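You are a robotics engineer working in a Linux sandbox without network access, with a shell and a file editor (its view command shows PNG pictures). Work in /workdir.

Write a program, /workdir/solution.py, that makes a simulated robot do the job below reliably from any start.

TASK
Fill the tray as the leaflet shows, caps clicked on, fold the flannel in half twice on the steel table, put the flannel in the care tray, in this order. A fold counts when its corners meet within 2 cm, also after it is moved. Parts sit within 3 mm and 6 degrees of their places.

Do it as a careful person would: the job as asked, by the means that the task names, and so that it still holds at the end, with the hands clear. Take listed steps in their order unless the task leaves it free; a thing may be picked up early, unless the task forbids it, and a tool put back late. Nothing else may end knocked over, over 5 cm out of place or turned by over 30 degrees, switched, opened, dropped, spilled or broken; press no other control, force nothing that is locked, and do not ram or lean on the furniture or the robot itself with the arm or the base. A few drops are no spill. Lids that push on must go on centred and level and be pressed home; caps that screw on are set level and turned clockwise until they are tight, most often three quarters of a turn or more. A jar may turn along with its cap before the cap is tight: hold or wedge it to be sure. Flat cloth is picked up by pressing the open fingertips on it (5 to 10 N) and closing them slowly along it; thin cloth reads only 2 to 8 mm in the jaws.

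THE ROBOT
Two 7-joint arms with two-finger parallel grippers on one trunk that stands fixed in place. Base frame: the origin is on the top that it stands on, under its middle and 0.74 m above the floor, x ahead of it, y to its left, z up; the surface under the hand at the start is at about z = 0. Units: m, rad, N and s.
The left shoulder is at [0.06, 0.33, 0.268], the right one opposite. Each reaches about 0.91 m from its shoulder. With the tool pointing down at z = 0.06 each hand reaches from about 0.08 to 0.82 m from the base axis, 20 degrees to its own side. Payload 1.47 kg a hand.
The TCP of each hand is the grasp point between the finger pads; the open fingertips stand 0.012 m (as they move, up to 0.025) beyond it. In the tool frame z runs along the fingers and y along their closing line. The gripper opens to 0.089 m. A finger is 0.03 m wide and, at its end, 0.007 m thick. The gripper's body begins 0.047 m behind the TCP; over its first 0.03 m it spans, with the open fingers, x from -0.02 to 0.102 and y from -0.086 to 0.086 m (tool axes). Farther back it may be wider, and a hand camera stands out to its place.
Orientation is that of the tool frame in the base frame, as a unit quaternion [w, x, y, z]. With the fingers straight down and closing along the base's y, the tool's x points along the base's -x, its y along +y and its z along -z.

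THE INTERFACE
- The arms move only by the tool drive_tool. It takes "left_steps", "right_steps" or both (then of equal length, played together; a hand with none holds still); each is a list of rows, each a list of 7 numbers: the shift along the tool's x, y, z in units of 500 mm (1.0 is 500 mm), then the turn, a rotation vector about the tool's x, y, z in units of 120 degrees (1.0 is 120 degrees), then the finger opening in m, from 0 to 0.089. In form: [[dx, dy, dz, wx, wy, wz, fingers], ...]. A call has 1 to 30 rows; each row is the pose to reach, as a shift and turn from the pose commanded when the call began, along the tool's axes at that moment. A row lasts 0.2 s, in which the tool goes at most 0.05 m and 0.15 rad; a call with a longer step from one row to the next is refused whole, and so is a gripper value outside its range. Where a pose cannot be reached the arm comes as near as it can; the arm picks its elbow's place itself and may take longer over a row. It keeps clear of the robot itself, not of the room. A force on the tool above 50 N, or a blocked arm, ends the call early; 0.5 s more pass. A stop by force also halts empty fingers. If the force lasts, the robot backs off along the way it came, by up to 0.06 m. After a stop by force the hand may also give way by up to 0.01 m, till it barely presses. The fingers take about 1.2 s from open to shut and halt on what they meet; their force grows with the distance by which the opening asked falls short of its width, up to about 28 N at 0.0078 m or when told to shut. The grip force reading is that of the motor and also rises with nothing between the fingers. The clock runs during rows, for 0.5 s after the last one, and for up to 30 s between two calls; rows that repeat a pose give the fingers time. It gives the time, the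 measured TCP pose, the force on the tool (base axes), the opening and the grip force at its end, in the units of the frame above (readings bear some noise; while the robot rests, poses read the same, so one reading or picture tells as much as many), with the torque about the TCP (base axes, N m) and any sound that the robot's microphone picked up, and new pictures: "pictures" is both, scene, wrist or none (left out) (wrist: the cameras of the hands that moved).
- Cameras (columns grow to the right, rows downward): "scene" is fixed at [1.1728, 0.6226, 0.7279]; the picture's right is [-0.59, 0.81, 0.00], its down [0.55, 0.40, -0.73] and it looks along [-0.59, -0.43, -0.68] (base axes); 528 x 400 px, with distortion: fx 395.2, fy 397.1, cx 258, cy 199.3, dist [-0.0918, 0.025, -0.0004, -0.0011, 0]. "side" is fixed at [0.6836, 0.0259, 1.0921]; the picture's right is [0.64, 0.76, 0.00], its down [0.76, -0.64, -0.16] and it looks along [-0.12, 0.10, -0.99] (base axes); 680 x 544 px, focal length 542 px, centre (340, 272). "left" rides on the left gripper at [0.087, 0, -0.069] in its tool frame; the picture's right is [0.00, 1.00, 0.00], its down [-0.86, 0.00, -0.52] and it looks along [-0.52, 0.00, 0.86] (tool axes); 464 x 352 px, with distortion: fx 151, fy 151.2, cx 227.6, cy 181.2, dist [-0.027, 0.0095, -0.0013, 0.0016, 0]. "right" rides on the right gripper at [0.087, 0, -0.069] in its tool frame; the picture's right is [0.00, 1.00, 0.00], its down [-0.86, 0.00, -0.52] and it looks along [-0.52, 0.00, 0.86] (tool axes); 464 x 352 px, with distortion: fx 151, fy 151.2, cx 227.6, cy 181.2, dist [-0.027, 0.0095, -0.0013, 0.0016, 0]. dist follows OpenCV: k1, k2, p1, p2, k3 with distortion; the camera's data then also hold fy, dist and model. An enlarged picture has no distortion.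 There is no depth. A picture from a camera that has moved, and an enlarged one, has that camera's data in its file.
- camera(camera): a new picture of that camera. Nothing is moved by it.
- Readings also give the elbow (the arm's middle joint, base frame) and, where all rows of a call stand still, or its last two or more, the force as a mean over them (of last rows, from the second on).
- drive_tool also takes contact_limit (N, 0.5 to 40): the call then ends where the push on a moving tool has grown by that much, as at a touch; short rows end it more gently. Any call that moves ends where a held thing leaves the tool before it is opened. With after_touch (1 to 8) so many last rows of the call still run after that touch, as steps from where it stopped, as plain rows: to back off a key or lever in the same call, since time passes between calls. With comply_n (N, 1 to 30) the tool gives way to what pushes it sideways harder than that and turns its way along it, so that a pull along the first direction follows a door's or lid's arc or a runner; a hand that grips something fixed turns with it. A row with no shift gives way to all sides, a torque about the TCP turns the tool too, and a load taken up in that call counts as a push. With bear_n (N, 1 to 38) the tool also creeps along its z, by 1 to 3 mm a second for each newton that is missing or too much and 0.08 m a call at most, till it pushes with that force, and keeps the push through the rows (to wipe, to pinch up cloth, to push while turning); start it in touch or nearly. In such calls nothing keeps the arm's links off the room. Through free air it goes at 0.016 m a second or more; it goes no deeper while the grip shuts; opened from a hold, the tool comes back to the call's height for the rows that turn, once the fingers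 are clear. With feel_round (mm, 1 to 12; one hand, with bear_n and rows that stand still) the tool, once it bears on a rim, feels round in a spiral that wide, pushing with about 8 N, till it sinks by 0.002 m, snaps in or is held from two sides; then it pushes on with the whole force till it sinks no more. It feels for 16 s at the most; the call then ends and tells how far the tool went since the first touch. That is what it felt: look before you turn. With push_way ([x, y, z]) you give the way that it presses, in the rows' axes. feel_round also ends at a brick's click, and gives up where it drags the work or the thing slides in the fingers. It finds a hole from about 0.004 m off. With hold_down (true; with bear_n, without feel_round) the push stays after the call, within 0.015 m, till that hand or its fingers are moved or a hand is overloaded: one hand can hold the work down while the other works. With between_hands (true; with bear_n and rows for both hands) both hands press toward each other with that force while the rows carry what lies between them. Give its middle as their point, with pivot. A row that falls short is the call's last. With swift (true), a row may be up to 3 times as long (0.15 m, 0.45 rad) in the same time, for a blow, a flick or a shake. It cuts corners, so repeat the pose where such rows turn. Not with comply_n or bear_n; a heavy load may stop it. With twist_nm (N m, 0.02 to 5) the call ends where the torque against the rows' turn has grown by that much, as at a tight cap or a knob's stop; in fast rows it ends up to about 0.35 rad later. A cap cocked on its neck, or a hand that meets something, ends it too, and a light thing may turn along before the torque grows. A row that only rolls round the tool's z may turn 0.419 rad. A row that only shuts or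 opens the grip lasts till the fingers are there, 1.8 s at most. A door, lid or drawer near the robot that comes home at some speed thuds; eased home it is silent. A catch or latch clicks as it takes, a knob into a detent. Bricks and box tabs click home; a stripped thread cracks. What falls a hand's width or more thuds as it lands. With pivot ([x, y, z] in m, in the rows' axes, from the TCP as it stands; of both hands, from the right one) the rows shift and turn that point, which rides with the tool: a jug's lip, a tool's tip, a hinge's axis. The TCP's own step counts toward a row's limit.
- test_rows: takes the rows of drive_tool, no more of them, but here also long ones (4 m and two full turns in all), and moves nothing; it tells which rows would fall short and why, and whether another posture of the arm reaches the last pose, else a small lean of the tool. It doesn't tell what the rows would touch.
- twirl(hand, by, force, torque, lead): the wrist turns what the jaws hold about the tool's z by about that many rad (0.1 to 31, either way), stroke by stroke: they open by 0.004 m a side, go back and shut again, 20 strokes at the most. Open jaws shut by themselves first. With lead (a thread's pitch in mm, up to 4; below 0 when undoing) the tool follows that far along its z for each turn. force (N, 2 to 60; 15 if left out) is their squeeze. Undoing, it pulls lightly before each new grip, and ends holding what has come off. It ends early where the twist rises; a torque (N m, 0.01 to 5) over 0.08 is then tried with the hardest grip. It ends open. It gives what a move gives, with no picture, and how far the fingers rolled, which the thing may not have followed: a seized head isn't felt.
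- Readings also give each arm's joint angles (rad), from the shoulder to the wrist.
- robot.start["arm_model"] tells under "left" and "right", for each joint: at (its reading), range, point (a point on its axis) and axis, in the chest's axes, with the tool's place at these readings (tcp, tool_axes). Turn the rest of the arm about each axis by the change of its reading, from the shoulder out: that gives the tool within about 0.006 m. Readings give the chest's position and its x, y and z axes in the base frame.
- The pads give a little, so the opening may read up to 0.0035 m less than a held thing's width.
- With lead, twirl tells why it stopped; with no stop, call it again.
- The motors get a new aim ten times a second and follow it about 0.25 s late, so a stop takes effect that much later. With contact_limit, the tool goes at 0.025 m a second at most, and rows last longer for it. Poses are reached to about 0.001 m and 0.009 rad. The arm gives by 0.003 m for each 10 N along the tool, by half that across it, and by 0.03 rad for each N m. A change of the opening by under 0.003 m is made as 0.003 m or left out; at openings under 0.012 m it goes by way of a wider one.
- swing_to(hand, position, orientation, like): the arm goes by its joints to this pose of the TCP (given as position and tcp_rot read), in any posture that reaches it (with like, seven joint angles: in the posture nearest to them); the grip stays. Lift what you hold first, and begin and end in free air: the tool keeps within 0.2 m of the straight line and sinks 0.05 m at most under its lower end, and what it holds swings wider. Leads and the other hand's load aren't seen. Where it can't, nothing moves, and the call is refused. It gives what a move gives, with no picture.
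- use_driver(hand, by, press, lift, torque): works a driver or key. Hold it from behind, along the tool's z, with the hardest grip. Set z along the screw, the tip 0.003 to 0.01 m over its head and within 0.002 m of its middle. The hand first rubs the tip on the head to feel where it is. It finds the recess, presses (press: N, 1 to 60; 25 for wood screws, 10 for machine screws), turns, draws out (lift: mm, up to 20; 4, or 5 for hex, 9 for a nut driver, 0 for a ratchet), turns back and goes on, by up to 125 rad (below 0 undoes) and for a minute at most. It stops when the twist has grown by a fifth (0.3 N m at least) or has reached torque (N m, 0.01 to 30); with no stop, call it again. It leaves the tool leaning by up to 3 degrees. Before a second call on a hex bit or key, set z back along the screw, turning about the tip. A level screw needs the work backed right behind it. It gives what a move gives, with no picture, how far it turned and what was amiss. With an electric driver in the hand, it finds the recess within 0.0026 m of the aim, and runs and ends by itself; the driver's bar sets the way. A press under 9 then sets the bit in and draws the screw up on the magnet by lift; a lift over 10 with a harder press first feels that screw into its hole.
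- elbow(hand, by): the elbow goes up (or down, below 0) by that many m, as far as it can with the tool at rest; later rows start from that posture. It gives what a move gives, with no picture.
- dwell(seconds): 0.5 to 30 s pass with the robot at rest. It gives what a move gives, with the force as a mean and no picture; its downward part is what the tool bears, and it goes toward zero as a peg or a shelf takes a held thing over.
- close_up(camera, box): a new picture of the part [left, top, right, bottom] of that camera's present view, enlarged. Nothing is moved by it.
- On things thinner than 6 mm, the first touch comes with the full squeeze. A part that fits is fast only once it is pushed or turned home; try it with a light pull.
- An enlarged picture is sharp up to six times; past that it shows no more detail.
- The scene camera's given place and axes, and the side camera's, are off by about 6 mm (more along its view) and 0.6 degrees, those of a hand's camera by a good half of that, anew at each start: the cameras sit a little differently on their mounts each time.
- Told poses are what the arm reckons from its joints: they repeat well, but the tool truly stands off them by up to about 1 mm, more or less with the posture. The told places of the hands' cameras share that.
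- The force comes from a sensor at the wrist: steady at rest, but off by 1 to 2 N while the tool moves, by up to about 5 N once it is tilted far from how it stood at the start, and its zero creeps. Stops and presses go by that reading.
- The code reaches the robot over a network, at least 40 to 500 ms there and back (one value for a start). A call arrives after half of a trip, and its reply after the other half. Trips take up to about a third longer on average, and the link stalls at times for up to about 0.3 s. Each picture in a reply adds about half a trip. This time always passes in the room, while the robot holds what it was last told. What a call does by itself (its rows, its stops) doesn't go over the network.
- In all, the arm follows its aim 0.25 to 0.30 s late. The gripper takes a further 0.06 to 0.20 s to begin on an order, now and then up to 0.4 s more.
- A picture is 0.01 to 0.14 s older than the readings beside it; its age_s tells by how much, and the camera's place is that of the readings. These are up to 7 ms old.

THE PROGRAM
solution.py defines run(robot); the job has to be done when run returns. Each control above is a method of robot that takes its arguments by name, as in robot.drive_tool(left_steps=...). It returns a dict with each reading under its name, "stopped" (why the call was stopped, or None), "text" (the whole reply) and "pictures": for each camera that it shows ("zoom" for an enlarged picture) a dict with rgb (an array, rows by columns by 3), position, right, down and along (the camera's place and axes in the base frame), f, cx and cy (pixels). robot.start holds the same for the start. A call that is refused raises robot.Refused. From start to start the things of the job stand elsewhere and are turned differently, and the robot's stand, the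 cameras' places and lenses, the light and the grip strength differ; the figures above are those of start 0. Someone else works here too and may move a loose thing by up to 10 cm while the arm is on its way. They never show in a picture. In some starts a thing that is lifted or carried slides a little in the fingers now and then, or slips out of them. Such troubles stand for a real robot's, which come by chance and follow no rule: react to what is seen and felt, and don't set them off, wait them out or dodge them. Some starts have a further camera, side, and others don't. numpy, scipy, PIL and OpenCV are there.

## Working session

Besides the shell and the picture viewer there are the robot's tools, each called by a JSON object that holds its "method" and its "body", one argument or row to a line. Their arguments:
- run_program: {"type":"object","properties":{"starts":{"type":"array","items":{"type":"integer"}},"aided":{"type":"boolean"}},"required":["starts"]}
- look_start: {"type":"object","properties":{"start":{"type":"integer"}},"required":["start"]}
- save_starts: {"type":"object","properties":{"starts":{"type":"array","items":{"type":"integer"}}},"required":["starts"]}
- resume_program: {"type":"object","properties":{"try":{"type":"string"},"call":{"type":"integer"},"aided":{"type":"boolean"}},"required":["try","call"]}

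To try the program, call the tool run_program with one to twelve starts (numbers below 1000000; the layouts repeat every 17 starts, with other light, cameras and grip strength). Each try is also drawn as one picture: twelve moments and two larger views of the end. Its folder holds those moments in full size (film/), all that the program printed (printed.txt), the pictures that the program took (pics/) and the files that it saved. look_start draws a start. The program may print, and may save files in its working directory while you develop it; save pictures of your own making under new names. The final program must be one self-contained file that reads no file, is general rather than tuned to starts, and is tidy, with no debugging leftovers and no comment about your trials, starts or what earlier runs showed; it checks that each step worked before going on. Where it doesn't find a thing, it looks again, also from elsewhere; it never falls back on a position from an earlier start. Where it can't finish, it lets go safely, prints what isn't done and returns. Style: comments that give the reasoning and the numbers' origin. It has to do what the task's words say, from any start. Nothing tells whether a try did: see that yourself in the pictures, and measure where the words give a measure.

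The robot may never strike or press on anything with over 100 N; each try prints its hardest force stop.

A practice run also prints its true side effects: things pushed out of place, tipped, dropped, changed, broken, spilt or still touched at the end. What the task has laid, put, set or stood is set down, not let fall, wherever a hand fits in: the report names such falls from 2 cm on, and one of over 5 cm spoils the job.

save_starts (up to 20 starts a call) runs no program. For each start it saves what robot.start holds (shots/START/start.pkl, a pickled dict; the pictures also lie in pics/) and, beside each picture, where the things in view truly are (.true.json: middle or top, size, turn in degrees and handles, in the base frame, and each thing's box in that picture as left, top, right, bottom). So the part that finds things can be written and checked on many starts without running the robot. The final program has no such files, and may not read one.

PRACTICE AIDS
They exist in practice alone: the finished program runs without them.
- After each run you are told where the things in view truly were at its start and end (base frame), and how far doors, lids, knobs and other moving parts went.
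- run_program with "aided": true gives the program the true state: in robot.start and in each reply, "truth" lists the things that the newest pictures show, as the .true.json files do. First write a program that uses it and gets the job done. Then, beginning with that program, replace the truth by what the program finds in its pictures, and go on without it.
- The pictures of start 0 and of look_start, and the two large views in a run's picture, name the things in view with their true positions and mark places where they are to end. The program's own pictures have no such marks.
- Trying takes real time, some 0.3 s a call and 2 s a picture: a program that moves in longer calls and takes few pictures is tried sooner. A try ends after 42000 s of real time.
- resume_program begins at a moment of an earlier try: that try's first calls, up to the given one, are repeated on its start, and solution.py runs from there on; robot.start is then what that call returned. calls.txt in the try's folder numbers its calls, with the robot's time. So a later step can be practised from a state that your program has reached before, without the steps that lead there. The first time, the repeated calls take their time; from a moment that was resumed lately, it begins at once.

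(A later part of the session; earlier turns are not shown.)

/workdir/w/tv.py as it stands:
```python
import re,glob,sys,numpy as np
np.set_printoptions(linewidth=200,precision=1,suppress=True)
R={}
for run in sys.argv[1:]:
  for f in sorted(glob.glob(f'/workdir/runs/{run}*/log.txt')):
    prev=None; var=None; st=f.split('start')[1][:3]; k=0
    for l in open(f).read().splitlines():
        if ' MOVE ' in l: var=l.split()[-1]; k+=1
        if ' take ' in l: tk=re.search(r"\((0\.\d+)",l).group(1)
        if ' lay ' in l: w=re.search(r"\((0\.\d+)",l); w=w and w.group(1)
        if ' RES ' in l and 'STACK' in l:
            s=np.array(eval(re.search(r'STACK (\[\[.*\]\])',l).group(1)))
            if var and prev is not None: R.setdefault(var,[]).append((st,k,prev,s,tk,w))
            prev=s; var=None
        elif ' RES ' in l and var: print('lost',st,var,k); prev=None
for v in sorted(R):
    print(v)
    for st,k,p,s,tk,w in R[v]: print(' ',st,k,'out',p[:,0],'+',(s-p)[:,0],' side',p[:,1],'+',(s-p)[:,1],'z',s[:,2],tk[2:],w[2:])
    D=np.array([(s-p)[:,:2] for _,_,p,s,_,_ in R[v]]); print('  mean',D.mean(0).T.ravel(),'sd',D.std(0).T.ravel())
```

```bash
cd /workdir/w; python3 tv.py 027 2>&1 | tail -80
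```

```text
J1o
  699 2 out [-3 18 18] + [ 0 -2 -2]  side [  1 -14 -11] + [ 0 -2 -2] z [11  2 12] 0134 0134
  709 2 out [ -5 -13 -16] + [4 5 4]  side [ 6 11 12] + [2 2 3] z [ 5 10 20] 0113 0113
  712 2 out [-6 -2 -6] + [1 1 2]  side [8 6 6] + [3 2 0] z [ 2 13 22] 0076 0076
  716 2 out [-3 -3 -9] + [3 3 3]  side [ 6 16 16] + [1 2 3] z [ 5  9 18] 0071 0071
  726 2 out [-8  4  9] + [-1  0  1]  side [ 10   8 -11] + [ 2 -1  1] z [ 8  6 14] 0088 0088
  729 2 out [ -6  -4 -11] + [2 3 2]  side [ 5  4 -3] + [2 0 2] z [ 7 12 24] 0093 0093
  733 2 out [-4 12  6] + [-1 -2  0]  side [ 1 -9 -7] + [ 0 -2 -2] z [ 8  7 23] 0077 0077
  743 2 out [ -6 -17 -24] + [3 5 5]  side [ 9 14 14] + [1 1 1] z [ 3 12 21] 0126 0126
  746 2 out [-3 21 11] + [ 0 -1  0]  side [ 4 -3  1] + [0 0 1] z [ 5  0 20] 0083 0083
  750 2 out [-1 -3 -8] + [2 3 2]  side [ 1  8 13] + [0 2 3] z [ 5 10 18] 0128 0128
  760 2 out [-3 16 11] + [ 0 -3 -2]  side [  1 -19 -18] + [ 0 -1 -1] z [12  4 19] 0111 0111
  763 2 out [ -7 -12 -23] + [6 6 6]  side [6 6 7] + [0 2 1] z [ 6 12 25] 0097 0097
  mean [1.6 1.5 1.8 0.9 0.4 0.8] sd [2.1 3.  2.4 1.  1.6 1.7]
J1s
  699 1 out [-3 18 19] + [ 0  0 -1]  side [  1 -18 -16] + [0 4 5] z [11  6 18] 0134 0134
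  709 1 out [ -4 -13 -16] + [-1  0  0]  side [ 6 10 13] + [ 0  1 -1] z [ 4  9 20] 0113 0113
  712 1 out [-6 -1 -5] + [ 0 -1 -1]  side [12  6  5] + [-4  0  1] z [ 3 14 22] 0076 0076
  716 1 out [-4 -3 -9] + [1 0 0]  side [ 6 16 18] + [ 0  0 -2] z [ 5  8 16] 0071 0071
  726 1 out [-10   4  11] + [ 2  0 -2]  side [ 14   6 -12] + [-4  2  1] z [ 8  7 16] 0088 0088
  729 1 out [ -6  -4 -11] + [0 0 0]  side [ 8  4 -6] + [-3  0  3] z [ 6 11 22] 0093 0093
  733 1 out [-4 11  6] + [0 1 0]  side [  2 -13 -12] + [-1  4  5] z [ 8 10 22] 0077 0077
  743 1 out [ -6 -16 -25] + [ 0 -1  1]  side [10 14 13] + [-1  0  1] z [ 4 10 19] 0126 0126
  746 1 out [-3 21 11] + [0 0 0]  side [ 1 -6  0] + [3 3 1] z [ 5  0 21] 0083 0083
  750 1 out [-2 -3 -8] + [1 0 0]  side [ 1  8 15] + [ 0  0 -2] z [ 6 11 17] 0128 0128
  760 1 out [-3 16 11] + [0 0 0]  side [  0 -23 -23] + [1 4 5] z [12  7 22] 0111 0111
  763 1 out [ -6 -11 -22] + [-1 -1 -1]  side [7 8 8] + [-1 -2 -1] z [ 6 12 23] 0097 0097
  mean [ 0.2 -0.2 -0.3 -0.8  1.3  1.3] sd [0.8 0.6 0.7 2.  1.9 2.5]
J2o
  699 4 out [-4 16 16] + [ 0 -2  0]  side [  2 -15 -12] + [ 0 -1 -1] z [11  1 11] 0134 0134
  709 4 out [ -4 -13 -16] + [2 2 3]  side [ 4 10 12] + [4 5 4] z [ 3  9 20] 0113 0113
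  712 4 out [-5  1 -4] + [2 0 2]  side [9 8 6] + [ 1 -1  0] z [ 2 11 19] 0076 0076
  716 4 out [-3 -4 -9] + [1 2 1]  side [ 5 17 18] + [1 1 2] z [ 4  8 19] 0071 0071
  726 4 out [-9  2  8] + [1 0 0]  side [  9   8 -10] + [ 2 -3  0] z [ 7  5 13] 0088 0088
  729 4 out [ -4  -2 -10] + [0 1 1]  side [4 4 0] + [4 2 2] z [ 7 13 26] 0093 0093
  733 4 out [-4 10  6] + [-1 -1 -3]  side [ 1 -9 -6] + [ 0 -2 -2] z [ 7  5 21] 0077 0077
  743 4 out [ -6 -15 -23] + [0 1 1]  side [ 8 13 13] + [3 4 3] z [ 2 11 22] 0126 0126
  746 4 out [-3 20 11] + [ 0 -3  0]  side [ 4 -4  0] + [ 0 -2 -1] z [ 5  0 20] 0083 0083
  750 4 out [-1 -3 -8] + [2 2 2]  side [ 1  8 14] + [1 3 2] z [ 5 10 18] 0128 0128
  760 4 out [-3 14 10] + [-1 -2 -2]  side [  3 -17 -16] + [-2 -1 -1] z [12  5 18] 0111 0111
  763 4 out [ -3  -8 -19] + [2 3 4]  side [4 6 6] + [1 2 3] z [ 6 12 27] 0097 0097
  mean [0.7 0.2 0.8 1.2 0.6 0.9] sd [1.1 1.8 1.9 1.7 2.5 1.9]
J2s
  699 3 out [-3 16 16] + [-1  0  0]  side [  1 -16 -13] + [1 1 1] z [10  3 13] 0134 0134
  709 3 out [ -1  -8 -12] + [-3 -5 -4]  side [ 8 13 15] + [-4 -3 -3] z [ 3  7 17] 0113 0113
  712 3 out [-5 -1 -4] + [0 2 0]  side [11  8  6] + [-2  0  0] z [ 2 12 21] 0076 0076
  716 3 out [ 0  0 -6] + [-3 -4 -3]  side [ 7 18 19] + [-2 -1 -1] z [ 4  7 16] 0071 0071
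  726 3 out [-9  4 10] + [ 0 -2 -2]  side [ 12   7 -10] + [-3  1  0] z [ 7  7 15] 0088 0088
  729 3 out [-4 -1 -9] + [ 0 -1 -1]  side [ 7  4 -1] + [-3  0  1] z [ 6 12 23] 0093 0093
  733 3 out [-5 10  6] + [1 0 0]  side [  1 -11  -9] + [0 2 3] z [ 7  5 22] 0077 0077
  743 3 out [ -3 -12 -19] + [-3 -3 -4]  side [10 15 15] + [-2 -2 -2] z [ 1  9 19] 0126 0126
  746 3 out [-3 20 11] + [0 0 0]  side [ 4 -3  2] + [ 0 -1 -2] z [ 5  0 20] 0083 0083
  750 3 out [ 1  0 -6] + [-2 -3 -2]  side [ 1 10 16] + [ 0 -2 -2] z [ 5 10 16] 0128 0128
  760 3 out [-3 13  9] + [0 1 1]  side [  1 -20 -19] + [2 3 3] z [12  7 21] 0111 0111
  763 3 out [ -1  -6 -17] + [-2 -2 -2]  side [6 8 8] + [-2 -2 -2] z [ 6 12 24] 0097 0097
  mean [-1.1 -1.4 -1.4 -1.2 -0.3 -0.3] sd [1.4 2.  1.6 1.7 1.7 1.9]
S
  699 5 out [-4 14 16] + [ 3 -1 -5]  side [  2 -16 -13] + [3 5 3] z [10  3 14] 0131 0128
  709 5 out [ -2 -11 -13] + [-2  1  2]  side [ 8 15 16] + [-2 -2 -1] z [ 2  6 18] 0136 0131
  712 5 out [-3  1 -2] + [ 1  1 -4]  side [10  7  6] + [-1  1  1] z [ 3 11 19] 0156 0152
  716 5 out [-2 -2 -8] + [3 3 4]  side [ 6 18 20] + [0 0 1] z [ 4  7 16] 0168 0163
  726 5 out [-8  2  8] + [6 4 0]  side [ 11   5 -10] + [5 3 6] z [ 5  6 21] 0145 0124
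  726 6 out [ -9  -3 -10] + [6 7 7]  side [ 8  0 10] + [0 3 2] z [ 4 12 21] 01 0104
  729 5 out [-4 -1 -9] + [ 4  0 -2]  side [8 6 2] + [1 0 4] z [ 4 10 22] 0119 0119
  733 5 out [-5  9  3] + [ 5  0 -3]  side [  1 -11  -8] + [3 2 4] z [ 6  6 22] 0123 0123
  743 5 out [ -6 -14 -22] + [ 8 13  8]  side [11 17 16] + [2 1 8] z [ 0  5 18] 0118 0118
  746 5 out [-3 17 11] + [ 5  2 -5]  side [ 4 -6 -1] + [-3  2  1] z [ 7  0 20] 0109 0081
  750 5 out [ 1 -1 -6] + [ 1  1 -1]  side [ 2 11 16] + [-3 -4 -1] z [ 5  9 17] 0147 0145
  760 5 out [-4 12  8] + [ 8 -1 -2]  side [  1 -18 -17] + [5 5 9] z [ 7  3 16] 0092 0092
  763 5 out [ -1  -5 -15] + [-4 -3 -5]  side [5 8 9] + [1 0 3] z [ 4 10 23] 0131 0131
  mean [ 3.4  2.1 -0.5  0.8  1.2  3.1] sd [3.5 4.  4.3 2.6 2.5 3. ]
```

```bash
cd /workdir/w; cat src/g_shape.py src/h_flannel.py
```

```text
# ---------------------------------------------------------------- the flannel's shape

SIDE = 0.3  # of the spread flannel's outline, as measured
STRIDE = 0.002
MEET = 0.0225  # the corners have to meet within 2 cm; in the pictures that reads 2.5 mm more
# By the number of folds: the outline's length and width, the least and most that a side may be over that,
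# and how blunt a corner may be.  Corners that miss each other by 2 cm make a side 1 cm longer.
NEAT = {0: ((SIDE, SIDE), -0.012, 0.015, 0.009),
        1: ((SIDE, 0.148), -0.018, 0.016, 0.012),
        2: ((0.148, 0.148), -0.016, 0.022, 0.015)}


class Shape:
    """The flannel's outline on a level plane, as points that run round it to the left."""

    def __init__(self, view, image, xy, z):
        self.view = view
        steps = span(0.3, 0.001)
        cells = at_height(xy + grid(steps, steps).reshape(len(steps), -1, 2), z)
        shown = view.shows(cells)
        patch = largest_patch((view.sample(image, cells) > 0.5) & shown, 3)
        if patch.sum() < 1000:
            raise Trouble("the flannel is not to be seen")
        self.whole = not (maximum_filter(patch, 7) & ~shown).any()
        contour = cv2.findContours(patch.astype(np.uint8), cv2.RETR_EXTERNAL, cv2.CHAIN_APPROX_NONE)[0][0]
        self.area = cv2.contourArea(contour) * 1e-6
        points = gaussian_filter(cells[contour[:, 0, 1], contour[:, 0, 0], :2], (1.5, 0), mode="wrap")
        lengths = np.cumsum(np.linalg.norm(points - np.roll(points, 1, 0), axis=1))
        self.points = np.transpose([np.interp(np.arange(0, lengths[-1], STRIDE), lengths, values, period=lengths[-1])
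                                    for values in points.T])
        self.middle = (self.points.min(0) + self.points.max(0)) / 2

    def chords(self, reach):
        """From each point, the ways to the points this far back and ahead along the outline."""
        return [unit(np.roll(self.points, side * round(reach / STRIDE), 0) - self.points) for side in (1, -1)]

    def bend(self, reach):
        """How far the outline turns left at each point, taken over this reach."""
        back, ahead = self.chords(reach)
        return nearest_turn(heading(ahead.T) - heading(-back.T), 0)

    def inward(self, index):
        """The way that halves the corner at a point."""
        back, ahead = self.chords(0.03)
        return heading(across(ahead[index] - back[index]))

    @cached_property
    def tips(self):
        """By its point's number, how much each tip looks like a true corner (1) and not like a fold's end."""
        bends = [self.bend(reach) for reach in (0.012, 0.025, 0.05)]
        likeness = np.mean([np.minimum(bend / rad(full), 1) for bend, full in zip(bends, (70, 80, 90))], 0)
        peaks = (bends[1] == maximum_filter(bends[1], 25, mode="wrap")) & (bends[1] > rad(35))
        return {index: likeness[index] for index in np.flatnonzero(peaks)}

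    def run(self, first, second):
        """The numbers of the points from one to another."""
        return np.arange(first, first + (second - first) % len(self.points)) % len(self.points)

    def edge_likeness(self, first, second):
        """The outline from one corner to the next is a little shorter than a side, and has no tip in it: 0 at best."""
        run = self.run(first, second)
        # A misfit of 4 cm in length weighs as much as 6 cm of stretch or a bulge of 30 degrees.
        bulge = self.bend(0.025)[run[12:-12]].max(initial=rad(15)) - rad(15)
        stretch = max(np.linalg.norm(self.points[first] - self.points[second]) - SIDE - 0.005, 0)
        return -5.5 * abs(len(run) * STRIDE - 0.29) - 3.5 * stretch - 0.4 * bulge

    def corners(self, yaw):
        """Where its four sides meet, round to the left from the hind right corner as seen along this heading."""
        turn = nearest_turn(rad(cv2.minAreaRect(self.points.astype(np.float32))[2]), yaw, np.pi / 2)
        ends = np.argmax(self.points @ Frame(np.zeros(2), turn).to_base(SQUARE).T, 0)
        lines = []
        for first, second in zip(ends, np.roll(ends, -1)):
            side = self.points[np.append(self.run(first, second), [second] * 2)]
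            dx, dy, x, y = cv2.fitLine(side.astype(np.float32), cv2.DIST_L1, 0, 1e-4, 1e-3).ravel()
            lines.append([-dy, dx, dy * x - dx * y])
        meets = np.cross(np.roll(lines, 1, 0), lines)
        return meets[:, :2] / np.where(meets[:, 2:] == 0, 1e-9, meets[:, 2:])

    def sides(self, yaw):
        corners = self.corners(yaw)
        return np.linalg.norm(np.roll(corners, -1, 0) - corners, axis=1)

    def is_folded(self, folds, yaw):
        """Whether it is the rectangle that so many neat folds make, the first of them along this heading."""
        size, least, most, blunt = NEAT[folds]
        excess = self.sides(yaw) - np.tile(size, 2)
        # A dog-ear shows as an outline that falls short of a corner.
        return least < excess.min() and excess.max() < most and cdist(self.corners(yaw), self.points).min(1).max() < blunt

    def hem(self, corner, outward, aside, z, clear, least):
        """How far in from a corner the top layer ends: there the shadow under its edge begins."""
        inward, side = np.arange(0.075, -0.008, -0.0005), np.arange(0, 0.025, 0.001)
        shade, steps = np.log(self.view.rgb + 8).mean(2), 0
        for slant in span(0.2, 0.05):
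            cells = corner - np.add.outer(inward, slant * side)[..., None] * outward - np.outer(clear + side, aside)
            steps = np.maximum(steps, np.abs(gaussian_filter(self.view.sample(shade, at_height(cells, z)).mean(1), 2, order=1)))
        first = np.argmax(np.append(steps[:-1] > least, True))
        return max(inward[first + steps[first:first + 8].argmax()], 0)

    def mismatch(self, yaw, z, covered=None):
        """Of the twice folded flannel, how far the corners lie apart; the top one is at this height.

        Corners that the top layer hides count only if covered tells where they are.
        """
        corners = self.corners(yaw)
        outward = unit(corners[0] + corners[3] - corners[1] - corners[2])
        aside = across(outward)
        # The weave makes steps of 0.008 in the shade, the layer's end 0.04 and its side 0.02.
        short = self.hem(corners[0], outward, aside, z, 0.017, 0.022)
        narrow = self.hem(corners[0], aside, outward, z, short + 0.006, 0.014)
        ways = (self.points - corners[0]) @ np.array([outward, aside]).T + [short, narrow]
        # The outline rounds the corners off by 1.5 mm.
        seen = np.linalg.norm(ways[(ways > [-0.003, -0.012]).all(1)], axis=1).max(initial=0) + 0.0015
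        if covered is None:
            return seen
        # An upper half that reaches too far also hides the layers' offsets, which come to 1 cm more.
        return max(seen, np.linalg.norm(corners[0] - short * outward - narrow * aside - covered),
                   np.linalg.norm(corners[0] - covered) + 0.01)


# ---------------------------------------------------------------- the flannel

SITE_Y = 0.205  # from the table's edge to the middle of the spread flannel, which is short of the mast
HOVER_Z = 0.14
HANG_Z = 0.37  # here the flannel hangs free by two corners
SPAN = 0.115  # half the hands' distance at which its edge is still slack
LOOSE = 0.016  # the opening at which the fingers begin to let go
# Spreading: (way beyond the site, height).  The hem lands first and the rest is drawn out after it.
DRAW = ((0.195, HANG_Z), (0.165, 0.32), (-0.07, 0.08), (-0.13, 0.04))
# Folding: (way still to go, height).  The fingers hold it 0.1 m from the fold, and stay within that.
ARC = ((0.12, 0.115), (0.087, 0.115), (0.025, 0.072))
# Laying the folded flannel down: (way still to go, height).  It hangs 0.14 m below the TCP and must clear the bottles.
DRAPE = ((0.115, 0.27), (0.12, 0.16), (0.112, 0.118), (0.045, 0.074))
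STACK_Z = 0.022  # the top of the four layers


def level(xy, z, yaw, opening=0.0):
    """A pose with the fingers straight down."""
    return np.array([*xy, z, yaw, 0, 0, opening])


@dataclass
class Pinch:
    """How a hand takes cloth, or lets it go.

    One fingertip stays on the spot.  The other sweeps inward as the fingers shut, or back as they
    open, and the hand leans to keep that one lower by drop.  With no inward, both move alike.
    """
    spot: np.ndarray
    yaw: float
    opening: float
    inward: np.ndarray = field(default_factory=lambda: np.zeros(2))
    drop: float = 0.0
    least: float = 0.0  # the opening at which the spot lies midway between the fingertips

    def pose(self, z, opening=None):
        """The pose with the spot at this height."""
        opening = self.opening if opening is None else opening
        side = np.round(across(way(self.yaw)) @ self.inward)
        # Leaning by more than 22 degrees, the gripper's body would come down on the table.
        roll = side * np.arcsin(np.clip(self.drop / (opening + 0.007), -0.375, 0.375))
        spot = tool_axes(self.yaw, 0, roll) @ [0, side * (self.least - opening) / 2, tip_length(opening)]
        return np.r_[at_height(self.spot, z) - spot, self.yaw, 0, roll, opening]

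    def low(self):
        """The pose with the fingertips about to touch."""
        return self.pose(self.drop + 0.006)

    def holding(self, z):
        return np.r_[self.pose(z, self.least)[:6], 0]


class Folder:
    """Spreads the flannel out, folds it twice and lays it in the tray."""

    def __init__(self, arms, eyes, scene, pilot, scout):
        self.arms, self.eyes, self.scene, self.pilot, self.scout = arms, eyes, scene, pilot, scout
        self.xy = None  # where the flannel is expected
        self.yaw = None  # the heading along which it lies: from the open end to the second fold
        self.released = None  # where the fingers last let it go, which is on its top layer
        self.covered = None  # the lower corners' place, as seen before the second fold covered it
        self.tried = []  # pairs of tips that did not lead to a spread flannel
        self.taken = {}  # by hand, the pinch by which it holds the flannel

    def fold_and_stow(self):
        """Look, and take the step that fits; whatever is not a neat fold of our own is spread out anew."""
        steps = (self.first_fold, self.second_fold, self.stow)
        self.yaw = self.scene.table.yaw
        done = lifts = setbacks = 0
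        for _ in range(30):
            try:
                shape = self.look(min(done, 2))
                if done == 3 and self.is_stowed(shape):
                    return
                ready = next((folds for folds in range(min(done, 2), -1, -1) if self.is_ready(shape, folds)), None)
                doubled = shape.area < 0.6 * SIDE ** 2
                if ready is not None and steps[ready](shape):
                    done, lifts = ready + 1, 0
                elif doubled and (done or lifts == 4 or shape.is_folded(2, self.yaw)):
                    # Two hands would take all the layers at once, and lay them down as they are.
                    self.peel(shape, setbacks)
                    done = lifts = 0
                else:
                    done, lifts = 0, lifts + 1 if doubled else 0
                    self.spread(shape)
                setbacks = 0
            except Trouble as trouble:
                print(f"Setback with the flannel: {trouble}")
                self.put_back()
                setbacks += 1
                if setbacks > 5:
                    raise
        raise Trouble("the flannel does not come out neatly")

    def is_ready(self, shape, folds):
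        """Whether it has so many neat folds and lies on the table, about as it was laid."""
        yaw = self.scene.table.yaw
        corners = shape.corners(yaw)
        return (shape.is_folded(folds, yaw) and not self.scene.ground(shape.middle)
                and abs(nearest_turn(heading(corners[1] - corners[0]) - yaw, 0)) < rad(25)
                and (folds < 2 or shape.mismatch(yaw, STACK_Z, self.covered) < MEET))

    def is_stowed(self, shape):
        return (np.all(np.abs(self.scene.tray.to_own(shape.points) - [0, BAY_Y]) < BAY_HALF + 0.008)
                and shape.is_folded(2, self.yaw) and shape.mismatch(self.yaw, FLOOR_Z + STACK_Z) < MEET)

    def outline(self, xy, z, reach):
        """The flannel round a place, as the left camera sees it from where it is."""
        view = self.eyes.close(at_height(xy, z), reach)
        cloth, light = view.cloth(self.scene.tray_tone), view.hsv[2]
        if self.scene.ground(xy):
            # In deep shade, the bay's walls lose the green that sets them off from the flannel.
            cloth = cloth * (light > 0.42 * np.average(light, weights=cloth + 1e-9))
        return Shape(view, cloth, xy, z)

    def look(self, folds):
        """The whole flannel from above, with the right hand out of the way."""
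        self.pilot.travel("right", ASIDE["right"])
        for _ in range(4):
            if self.xy is None:
                self.scene.find_cloth(self.scout.find_tray())
                if not self.scene.heap.n:
                    continue
                self.xy = (self.scene.heap.mins + self.scene.heap.maxes) / 2
            xy, self.xy = self.xy, None
            self.pilot.travel("left", self.scout.station(xy, 0.22 if folds == 2 else 0.31, rad(15), WIDE))
            shape = self.outline(xy, 0.004 + 0.005 * folds, 0.17 if folds == 2 else 0.25)
            # Even in a heap, it covers over an eighth of its area.
            if shape.area > SIDE ** 2 / 8 or not shape.whole:
                self.xy = shape.middle
            if shape.area > SIDE ** 2 / 8 and (shape.whole or np.linalg.norm(shape.middle - xy) < 0.015):
                return shape
        raise Trouble("it is not to be seen whole")

    def corner(self, expected, outward, aside):
        """A corner as seen from close by; outward and aside are the ways out over its two edges."""
        x, y = np.array([outward, aside]) @ (self.outline(expected, 0.008, 0.075).points - expected).T
        end, side = 0.0, 0.0
        for near in (0.015, 0.005):
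            # The sheen on a crease cuts slits into the outline, so each row counts by its outermost point.
            ends = np.array([x[np.abs(side - y - row) < STRIDE].max(initial=-1) for row in np.arange(near, 0.055, STRIDE)])
            ends = ends[np.abs(ends - end) < 0.045]
            # A corner that is held above it may hide much of the end, and only ever looks farther out.
            end = np.percentile(ends, 20) if len(ends) else end
            sides = y[(np.abs(x - end + 0.018) < 0.01) & (np.abs(y) < 0.03)]
            if min(len(ends), len(sides)) < 4:
                raise Trouble("its corner is not where it was")
            side = np.median(sides)
        return expected + end * outward + side * aside

    def gap(self, paths):
        """The least room that the hands have at these poses, to each other and to the things; -1 if out of reach."""
        gaps = []
        if len(paths) == 2:
            # The left hand waits over its pinch while the right one comes.
< truncated lines 278-374 >
... that is made up for.
        pose = level(site.to_base([side * half, sense * (beyond + 0.005) - 0.005]), z, site.yaw - rad(45) * (1 + sense + side))
        if hand == "left" and sense < 0:
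            # High over the table's edge, it only reaches with its fingers leaning outward.
            pose[4] = np.interp(z, [0.08, HANG_Z], [0, rad(30)])
        return pose

    def drawing(self, hand, sense, half):
        return [self.hanging(hand, sense, half, *point) for point in DRAW]

    def plan_lift(self, tips, sense=1, opening=0.06):
        """Pinches for these tips (place and inward heading, by hand), paths that hang the flannel up and the sense; or None."""
        half = SPAN * (len(tips) - 1)
        ends = {hand: self.hanging(hand, sense, half) for hand in tips}
        middle = np.mean([xy for xy, _ in tips.values()], 0)
        turn = 0.0
        if len(tips) == 2:
            # Turned farther than this, the arms would cross.
            turn = nearest_turn(self.scene.table.yaw - heading(tips["left"][0] - tips["right"][0]), rad(-45))
            if not rad(-140) < turn < rad(50):
                return None
        # Shut along the line that halves a corner, the fingers get the very corner.
        for skew, inset in ((0, 0.015), (20, 0.015), (-20, 0.015), (40, 0.015), (-40, 0.015), (0, 0.035)):
            pinches, paths = {}, {}
            for hand, (xy, inward) in tips.items():
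                side, end = 1 if hand == "left" else -1, ends[hand]
                # A corner that is twisted against the other one would roll the edge between them over.
                twist = self.scene.table.yaw + sense * rad(90 + 45 * side) - inward - side * rad(skew)
                yaw = end[3] - nearest_turn(twist, turn, np.pi * len(tips))
                pinches[hand] = pinch = Pinch(xy + inset * way(inward), yaw, opening)
                # The hands go round each other, not past each other.
                spoke, goal = pinch.spot - middle, np.mean([pose[:2] for pose in ends.values()], 0)
                paths[hand] = [level(middle + share * (goal - middle) + way(heading(spoke) + share * turn)
                                     * np.interp(share, [0, 0.6], [np.linalg.norm(spoke), half]),
                                     z, yaw + share * (end[3] - yaw))
                               for share, z in ((0, 0.09), (0, 0.2), (0.25, 0.29), (0.5, 0.34), (0.75, HANG_Z))] + [end]
            # A wall of the tray must not stand between the fingers.
            swept = [pinch.spot + np.outer(span(opening / 2, 0.002), across(way(pinch.yaw))) for pinch in pinches.values()]
            if (self.scene.tray.distance(at_height(swept, 0.02)).min() > 0.005
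                    and self.gap({hand: [pinches[hand].low(), *paths[hand], *self.drawing(hand, sense, half)] for hand in tips}) > 0):
                return pinches, paths, sense
        return None

    def choose_tips(self, shape):
        """The tips that are likeliest the two ends of one edge, and the sense in which to draw them.

        Now and then it is one tip, which shakes up what lies double.
        """
        options = [(likeness - 1.5, {hand: index}, 1) for index, likeness in shape.tips.items() for hand in HANDS]
        for first, second in permutations(shape.tips, 2):
            if np.linalg.norm(shape.points[first] - shape.points[second]) > 0.16:
                likeness = shape.tips[first] + shape.tips[second] + shape.edge_likeness(first, second)
                # Either way, the same face stays up.  Toward the table's edge there is more room.
                options += [(likeness, {"right": first, "left": second}, 1), (likeness - 0.05, {"right": second, "left": first}, -1)]

        def merit(option):
            places = shape.points[list(option[1].values())]
            return option[0] - sum(len(old) == len(places) and np.abs(old - places).max() < 0.04 for old in self.tried)

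        for _, choice, sense in sorted(options, key=merit, reverse=True):
            tips = {hand: (shape.points[index], shape.inward(index)) for hand, index in choice.items()}
            if self.plan_lift(tips, sense):
                self.tried.append(shape.points[list(choice.values())])
                return tips, sense
        raise Trouble("there is no room to take it")

    def from_above(self, xy, inward):
        """A tip as seen from straight above, where its unknown height does not shift it."""
        self.pilot.travel("left", self.scout.station(xy, 0.17, rad(15), WIDE))
        shape = self.outline(xy, 0.004, 0.11)
        near = [(likeness - np.linalg.norm(shape.points[index] - xy) / 0.05, index) for index, likeness in shape.tips.items()]
        merit, index = best(near + [(0, None)])
        return (shape.points[index], shape.inward(index)) if merit > 0 else (xy, inward)

    def spread(self, shape):
        """Hang it up by two corners, and draw it out over the table."""
        tips, sense = self.choose_tips(shape)
        plan = self.plan_lift({hand: self.from_above(*tip) for hand, tip in tips.items()}, sense) or self.plan_lift(tips, sense)
        self.draw_out(*plan, 7)
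        # If it has not opened, the same edge would only bring the same again.
        self.tried = [self.site().to_base(SQUARE[:2] * [1, sense] * SIDE / 2)]

    def peel(self, shape, misses):
        """Hang it up by a narrow pinch in its top layer alone, a little wider after each miss; it then falls open."""
        near = shape.middle if self.released is None else self.released
        for index in sorted(shape.tips, key=lambda index: np.linalg.norm(shape.points[index] - near)):
            inward = shape.inward(index)
            for hand in HANDS:
                plan = self.plan_lift({hand: (shape.points[index] + 0.045 * way(inward), inward)}, opening=0.04 + 0.005 * misses)
                if plan:
                    self.tried = []
                    return self.draw_out(*plan, 6 + misses)
        raise Trouble("there is no room to take it")

    def draw_out(self, pinches, paths, sense, force):
        arms, half = self.arms, 0.0
        self.hover(pinches, {hand: path + self.drawing(hand, sense, SPAN)[-1:] for hand, path in paths.items()})
        self.take(pinches, paths, force, 0.0012)
        arms.move({hand: path[1:] for hand, path in paths.items()}, 0.035)
        if len(pinches) == 2:
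            arms.move({hand: [self.hanging(hand, sense, SPAN + 0.02)] for hand in pinches}, 0.005, contact_limit=2)
            half = np.linalg.norm(arms.position("left") - arms.position("right")) / 2 - 0.003
        self.draw(list(pinches), sense, half)

    def draw(self, hands, sense, half):
        """Lay down what hangs from these hands."""
        self.xy = self.site().xy
        self.arms.move({hand: self.drawing(hand, sense, half) for hand in hands}, 0.035)
        self.taken, self.released = {}, self.arms.position(hands[0])[:2]
        self.arms.fingers(hands, 0.05)
        self.rise(hands)

    # ---- folding

    def arc(self, pinch, landing, z, higher=0.0):
        """The path that carries what a pinch takes over to where it is let go."""
        ahead = unit(landing.spot - pinch.spot)
        return [level(pinch.spot + 0.03 * ahead, 0.055, pinch.yaw),
                *(level(landing.spot - back * ahead, height + higher, pinch.yaw) for back, height in ARC), landing.holding(z)]

    def first_fold(self, shape):
        """Each hand takes a far corner to the corner at the table's edge; tells whether there was room for that."""
        corners = shape.corners(self.scene.table.yaw)
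        # The second fold will push the inner layer out by pi times its thickness, 23 mm.
        # Laid slack and a little askew, it stands out by less, and alike at both its ends.
        askew = {hand: shift * unit(corners[0] - corners[1]) for hand, shift in zip(HANDS, (0.017, -0.004))}
        for turn, inset in grid([np.pi, 0], [0.04, 0.055]):
            pinches, landings = {}, {}
            for hand, order in (("left", [2, 1, 3, 0]), ("right", [3, 0, 2, 1])):
                start, end, other_start, other_end = corners[order]
                ahead, inward = unit(end - start), unit(other_start - start)
                # The right hand may have to take it farther from the corner, to clear the mast.
                within = inset if hand == "right" else 0.04
                spot = start + within * inward + 0.046 * ahead
                yaw = nearest_turn(heading(across(ahead)), heading(inward) + turn * (hand == "left"), np.pi)
                pinches[hand] = Pinch(spot, nearest_turn(yaw, azimuth(hand, spot)), 0.05, ahead)
                # The lower half is drawn along by some 3 mm.
                landings[hand] = Pinch(end + within * unit(other_end - end) - (0.052 if hand == "left" else 0.042) * ahead + askew[hand],
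                                       pinches[hand].yaw, 0.075, -ahead, least=LOOSE)
            paths = {hand: self.arc(pinches[hand], landings[hand], 0.017) for hand in HANDS}
            if self.gap({hand: [pinches[hand].low(), *paths[hand], landings[hand].pose(0.017)] for hand in HANDS}) > -0.001:
                break
        else:
            return False
        self.hover(pinches, paths)
        self.take(pinches, paths, 7, 0.002)
        self.arms.move({hand: path[1:] for hand, path in paths.items()}, 0.025)
        self.lay(landings, 0.017)
        self.xy = [0.375, 0.375, 0.125, 0.125] @ corners
        return True

    def second_fold(self, shape):
        """The left hand takes both layers at the end by the tray to the other end; tells whether there was room."""
        corners = shape.corners(self.scene.table.yaw)
        ahead = unit(corners[0] + corners[3] - corners[1] - corners[2])
        aside = across(ahead)
        yaw = nearest_turn(heading(aside), azimuth("left", shape.middle))
        # The open end needs room from the right arm's foot, so it must not come to lie far behind the mast.
        pull = np.clip(0.035 - self.scene.table.to_own(corners[0])[0], 0, 0.05)

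        def plan(start, end, higher):
            # The outer fingertip runs on the table and scoops up both layers.
            pinch = Pinch(start + 0.055 * ahead - 0.07 * aside, yaw, 0.068, ahead, 0.0075)
            # The inner layer's end falls out 55 mm beyond the fingers, and the outer one's 48 mm.
            # Both are laid 2 mm inside the long edge, for they creep toward it on the way to the tray.
            landing = Pinch(end - 0.052 * ahead - 0.0705 * aside, yaw, 0.075, -ahead, least=LOOSE)
            path = self.arc(pinch, landing, 0.029, higher)
            if pull > 0.01:
                # Lifted straight up, the strip slides toward the hand.
                path[0] = level(pinch.spot, 0.065 + 1.5 * pull, yaw)
            return pinch, landing, path

        # The stiff fold draws the lower half along, by 10 to 30 mm.
        start, end, higher = corners[1], corners[0] + (0.017 - 1.4 * pull) * ahead, 0.003
        pinch, landing, path = plan(start, end, higher)
        if self.gap({"left": [pinch.low(), *path, landing.pose(0.029)]}) < -0.003:
            return False
        self.hover({"left": pinch}, {"left": path})
        start = self.corner(start, -ahead, aside)
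        pinch, landing, path = plan(start, end, higher)
        self.take({"left": pinch}, {"left": path}, 10, 0.004)
        self.arms.move({"left": path[1:2]}, 0.025)
        # About 6 mm of that are still to come at the top of the arc.
        end = self.corner(end - 0.006 * ahead, ahead, aside) + 0.006 * ahead
        self.arms.move({"left": plan(start, end, higher)[2][1:]}, 0.025)
        for _ in range(3):
            aim, end = end, self.corner(end, ahead, aside)
            # Pulled on at this height, the whole stack would slide.  A higher arc rolls the fold on instead.
            lack = (end - aim) @ ahead
            higher += lack / 2
            _, landing, path = plan(start, end, higher)
            self.arms.move({"left": path[2 if lack > 0.005 else -1:]}, 0.025 if lack > 0.005 else 0.01)
            if lack <= 0.005:
                break
        self.covered = self.corner(end, ahead, aside)
        self.lay({"left": landing}, 0.029)
        self.xy = end - 0.075 * (ahead + aside)
        return True

    # ---- into the tray

    def plan_stow(self, corner, outward):
        """The pinch at the open end of the folded flannel, the path into the bay and the landing there."""
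        tray, aside = self.scene.tray, across(outward)
        # Held this near the middle of that end, it hangs almost straight.
        spot = corner - 0.046 * outward - 0.06 * aside
        # The outer fingertip runs on the table, below the four layers, and scoops their ends up together.
        pinch = Pinch(spot, nearest_turn(heading(aside), azimuth("left", spot)), 0.062, -outward, 0.012)
        z, options = FLOOR_Z + 0.014, []
        for quarter in range(4):
            drawn = way(tray.yaw + quarter * np.pi / 2)
            # Along the row of sockets it is laid 8 mm farther from them, for the camera's sake.
            end = tray.to_base([0, BAY_Y + 0.008 * (quarter % 2 == 0)]) + 0.025 * drawn + 0.013 * across(drawn)
            landing = Pinch(end, nearest_turn(heading(across(drawn)), azimuth("left", end)), 0.064, -drawn, 0.008, LOOSE)
            path = [level(spot - back * outward, height, pinch.yaw) for back, height in ((0.025, 0.075), (0.07, 0.175), (0.1, DRAPE[0][1]))]
            path += [level(end - back * drawn, height, landing.yaw) for back, height in DRAPE] + [landing.holding(z)]
            gap = self.gap({"left": [pinch.low(), *path, landing.pose(z)]})
            # Turned in the air, its free corners swing out and may fall over.
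            options.append((min(gap, 0.004) - 0.001 * abs(landing.yaw - pinch.yaw), path, landing))
        merit, path, landing = best(options)
        return (pinch, path, landing) if merit > -0.007 else None

    def stow(self, shape):
        """Tells whether there was room for it."""
        scene = self.scene
        self.pilot.travel("left", self.scout.station(scene.tray.xy, 0.24))
        if not self.scout.follow_tray(self.eyes.close(at_height(scene.tray.xy, DECK_Z), 0.18)):
            self.scout.find_tray()
        corners = shape.corners(scene.table.yaw)
        outward = unit(corners[0] + corners[3] - corners[1] - corners[2])
        plan = self.plan_stow(corners[0], outward)
        if plan:
            self.hover({"left": plan[0]}, {"left": plan[1]})
            plan = self.plan_stow(self.corner(corners[0], outward, across(outward)), outward)
        if not plan:
            return False
        pinch, path, landing = plan
        self.covered = None
        self.take({"left": pinch}, {"left": path}, 20, 0.008)
        self.arms.move({"left": path[1:]}, 0.025)
        self.lay({"left": landing}, FLOOR_Z + 0.014, False)
        self.xy, self.yaw = scene.tray.to_base([0, BAY_Y]), heading(landing.inward)
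        return True
```

```bash
cd /workdir/w; sed -n 150,262p src/h_flannel.py; cat seq.py; cat sqv.py | head -40
```

```text
            side = np.median(sides)
        return expected + end * outward + side * aside

    def gap(self, paths):
        """The least room that the hands have at these poses, to each other and to the things; -1 if out of reach."""
        gaps = []
        if len(paths) == 2:
            # The left hand waits over its pinch while the right one comes.
            left, right = (np.r_[paths[hand][0][:2], 0.125, paths[hand][0][3:]] for hand in HANDS)
            gaps += [self.pilot.apart({"left": left, "right": right + share * (ASIDE["right"] - right)}) for share in (0.1, 0.25, 0.5)]
        for poses in zip(*paths.values()):
            poses = dict(zip(paths, poses))
            for hand, pose in poses.items():
                axes = tool_axes(*pose[3:6])
                if abs(pose[3] - azimuth(hand, pose)) > WRIST_TURN or not reachable(hand, pose[:3], axes, 0.35 if pose[5] == 0 else 0.15):
                    return -1
                gaps.append(self.scene.room(pose[:3] + hand_points(pose[6]) @ axes.T, self.scene.others(), False))
            gaps.append(self.pilot.apart({**ASIDE, **poses}))
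        return min(gaps)

    def hover(self, pinches, paths):
        """Bring the hands over their pinches; paths are what is to follow."""
        if "left" not in pinches:
            self.pilot.travel("left", ASIDE["left"], HOVER_Z)
        for hand, pinch in pinches.items():
            self.pilot.travel(hand, pinch.pose(0.1), HOVER_Z, [pinch.low(), *paths[hand]])

    def take(self, pinches, paths, force, least):
        """Press the open fingertips on the cloth, shut them slowly and go to the first pose of the paths."""
        arms = self.arms
        arms.move({hand: [pinch.pose(0.055)] for hand, pinch in pinches.items()})
        arms.move({hand: [pinch.low()] for hand, pinch in pinches.items()}, step=0.005, contact_limit=5)
        arms.move({hand: [np.full(7, KEEP)] * 5 for hand in pinches}, bear_n=force)
        heights = {hand: arms.position(hand)[2] - pinch.pose(0)[2] for hand, pinch in pinches.items()}
        self.taken = pinches
        # Shut faster than 4 mm a row, the fingertips slide over the cloth.
        openings = np.r_[np.arange(max(pinch.opening for pinch in pinches.values()), 0, -0.004)[1:], 0, 0]
        for _ in range(3):
            try:
                arms.move({hand: [pinch.pose(heights[hand], opening) for opening in openings]
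                           for hand, pinch in pinches.items()}, bear_n=force)
                break
            except Slip:
                # A crease that flattens between the pads passes for that; they are not shut yet.
                openings = openings[openings < max(map(arms.width, pinches)) + 1e-6]
        # The four layers read 0.016.
        if max(map(arms.width, pinches)) > 0.03:
            self.taken = {}
            raise Trouble("the fingers met something hard")
        arms.move({hand: path[:1] for hand, path in paths.items()}, 0.025)
        if min(map(arms.width, pinches)) < least:
            raise Trouble("the fingers did not get it")

    def lay(self, pinches, z, stroke=True):
        """Open one finger only, so that the end in the fingers falls out flat after it."""
        self.taken, self.released = {}, pinches["left"].spot
        self.arms.fingers(list(pinches), LOOSE)
        self.arms.move({hand: [pinch.pose(z, opening) for opening in np.r_[np.linspace(LOOSE, pinch.opening, 8)[1:], pinch.opening]]
                        for hand, pinch in pinches.items()})
        if stroke:
            self.stroke(pinches, z)
        self.rise(pinches)

    def stroke(self, pinches, z):
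        """Let the second finger follow the first, just over the cloth; that tips over an end which has curled back."""
        shifts = np.r_[np.arange(0.008, 0.041, 0.008), 0.04]
        # Close to the robot's foot, the stroke may fall short.
        with suppress(Trouble):
            self.arms.move({hand: [replace(pinch, spot=pinch.spot - shift * pinch.inward).pose(z, pinch.opening - shift)
                                   for shift in shifts] for hand, pinch in pinches.items()})

    def rise(self, hands):
        self.arms.move({hand: [[KEEP, KEEP, max(self.arms.position(hand)[2], 0.11), *[KEEP] * 4]] for hand in hands}, 0.025)

    def put_back(self):
        """After a setback, let down what is still held, and leave the hands open and clear."""
        arms = self.arms
        holding = {hand: pinch for hand, pinch in self.taken.items() if arms.width(hand) > 0.001}
        self.taken = {}
        for hand in set(HANDS) - set(holding):
            arms.fingers([hand], max(arms.opening[hand], 0.05))
            self.pilot.travel(hand, ASIDE[hand]) if holding else self.rise([hand])
        if len(holding) == 1:
            (hand, pinch), = holding.items()
            # From high up it is laid out at the site, where it cannot slide off the table.
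            if arms.position(hand)[2] > 0.13:
                return self.draw([hand], 1, 0.0)
            arms.move({hand: [level(pinch.spot, KEEP, pinch.yaw)]}, 0.025)
        if holding:
            arms.move({hand: [level([KEEP, KEEP], 0.055, KEEP)] for hand in holding}, 0.025, contact_limit=8)
            arms.fingers(list(holding), 0.05)
            self.rise(holding)

    # ---- spreading

    def site(self):
        """Where to spread it: 2.5 cm short of the tray, and no farther out than the right hand reaches well."""
        table = self.scene.table
        nearest = table.to_own(self.scene.tray.to_base(SQUARE * TRAY_HALF))[:, 0].min()
        return Frame(table.to_base([min(nearest - SIDE / 2 - 0.025, 0.24), SITE_Y]), table.yaw)

    def hanging(self, hand, sense, half, beyond=0.15, z=HANG_Z):
        """The pose in which a hand holds its corner; sense is 1 to draw it toward the table's edge, -1 away from it."""
        site, side = self.site(), 1 if hand == "left" else -1
        # The flannel is drawn 1 cm past the site's middle; toward the mast, that is made up for.
        pose = level(site.to_base([side * half, sense * (beyond + 0.005) - 0.005]), z, site.yaw - rad(45) * (1 + sense + side))
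        if hand == "left" and sense < 0:
            # High over the table's edge, it only reaches with its fingers leaning outward.
            pose[4] = np.interp(z, [0.08, HANG_Z], [0, rad(30)])
        return pose

    def drawing(self, hand, sense, half):
        return [self.hanging(hand, sense, half, *point) for point in DRAW]
import re,glob,sys
for run in sys.argv[1:]:
  for f in sorted(glob.glob(f'/workdir/runs/{run}*/log.txt')):
    o=[]
    for l in open(f).read().splitlines():
        m=re.search(r'\] (spread|peel|first_fold|second_fold|stow)$',l)
        if m: o.append(dict(spread='s',peel='P',first_fold='F1',second_fold='F2',stow='ST')[m.group(1)])
        if ' take ' in l and o and o[-1] in 'sP': o[-1]+='/'.join(str(round(float(w)*1e3)) for w in re.findall(r"\((\d\.\d+)",l))
        m=re.search(r'look \d .*area (\S+)',l)
        if m: o.append(m.group(1)[1:] if m.group(1)[0]=='0' else '1.')
        if 'Setback with the fl' in l: o.append('!')
    if len(o)>10 or 1: print(run,f.split('start')[1][:3],' '.join(o))
import sys; sys.path.insert(0,'/workdir/w')
from st import *
import re
def seq(run,s,n0=0):
    D=L(s,run); S=pickle.load(open(sorted(glob.glob(f'/workdir/runs/{run}_start{s}/state_*.pkl'))[0],'rb')); T=Frame(*S['table']); LL=open(f'/workdir/runs/{run}_start{s}/log.txt').read().splitlines(); ims=[]
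    for i,l in enumerate(LL):
        if '] look ' not in l: continue
        n=int(l[1:].split()[0]); 
        if n<n0: continue
        d=[d for d in D if d['n']<=n and d['tag'].endswith('look')][-1]; v=V(d)
        uu,vv=np.meshgrid(np.linspace(-.05,.45,320),np.linspace(.45,-.05,320)); c=at_height(T.to_base(np.dstack([uu,vv]).reshape(-1,2)).reshape(320,320,2),.004)
        im=np.ascontiguousarray(np.dstack([v.sample(v.rgb[...,k],c) for k in range(3)]).astype(np.uint8)); px=lambda p:(int((p[0]+.05)*640),int((.45-p[1])*640))
        if 'flannel' in d['truth']:
            for k,p in enumerate(T.to_own(d['truth']['flannel']['own_corners'])): cv2.putText(im,str(k),(px(p)[0]-5,px(p)[1]+5),0,.5,(255,255,255),2)
        act=''
        for m in LL[i+1:]:
            if '] look ' in m: break
            if re.search(r'\] (spread|peel|first_fold|second_fold|stow)$',m): act=m.split()[-1]
            if 'Setback' in m: act+=' SET'
            if '  take' in m:
                for h,(w,p,_) in eval(m[m.index('{'):]).items(): cv2.circle(im,px(np.array(p)/1e3),7,(255,0,0) if h=='right' else (255,255,0),2); act+=f' {w*1e3:.1f}'
        cv2.putText(im,f"{s} {n} {act}",(3,15),0,.5,(255,255,0),1); ims.append(im)
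    return ims
import glob
if __name__=='__main__':
    ims=[]
    for s in sys.argv[2].split(','): q=seq(sys.argv[1],s,int(sys.argv[3]))[:int(sys.argv[4])]; ims+=q+[np.zeros_like(q[0])]*(-len(q)%6)
    sheet(ims,6,'/tmp/a.png',.85)
```

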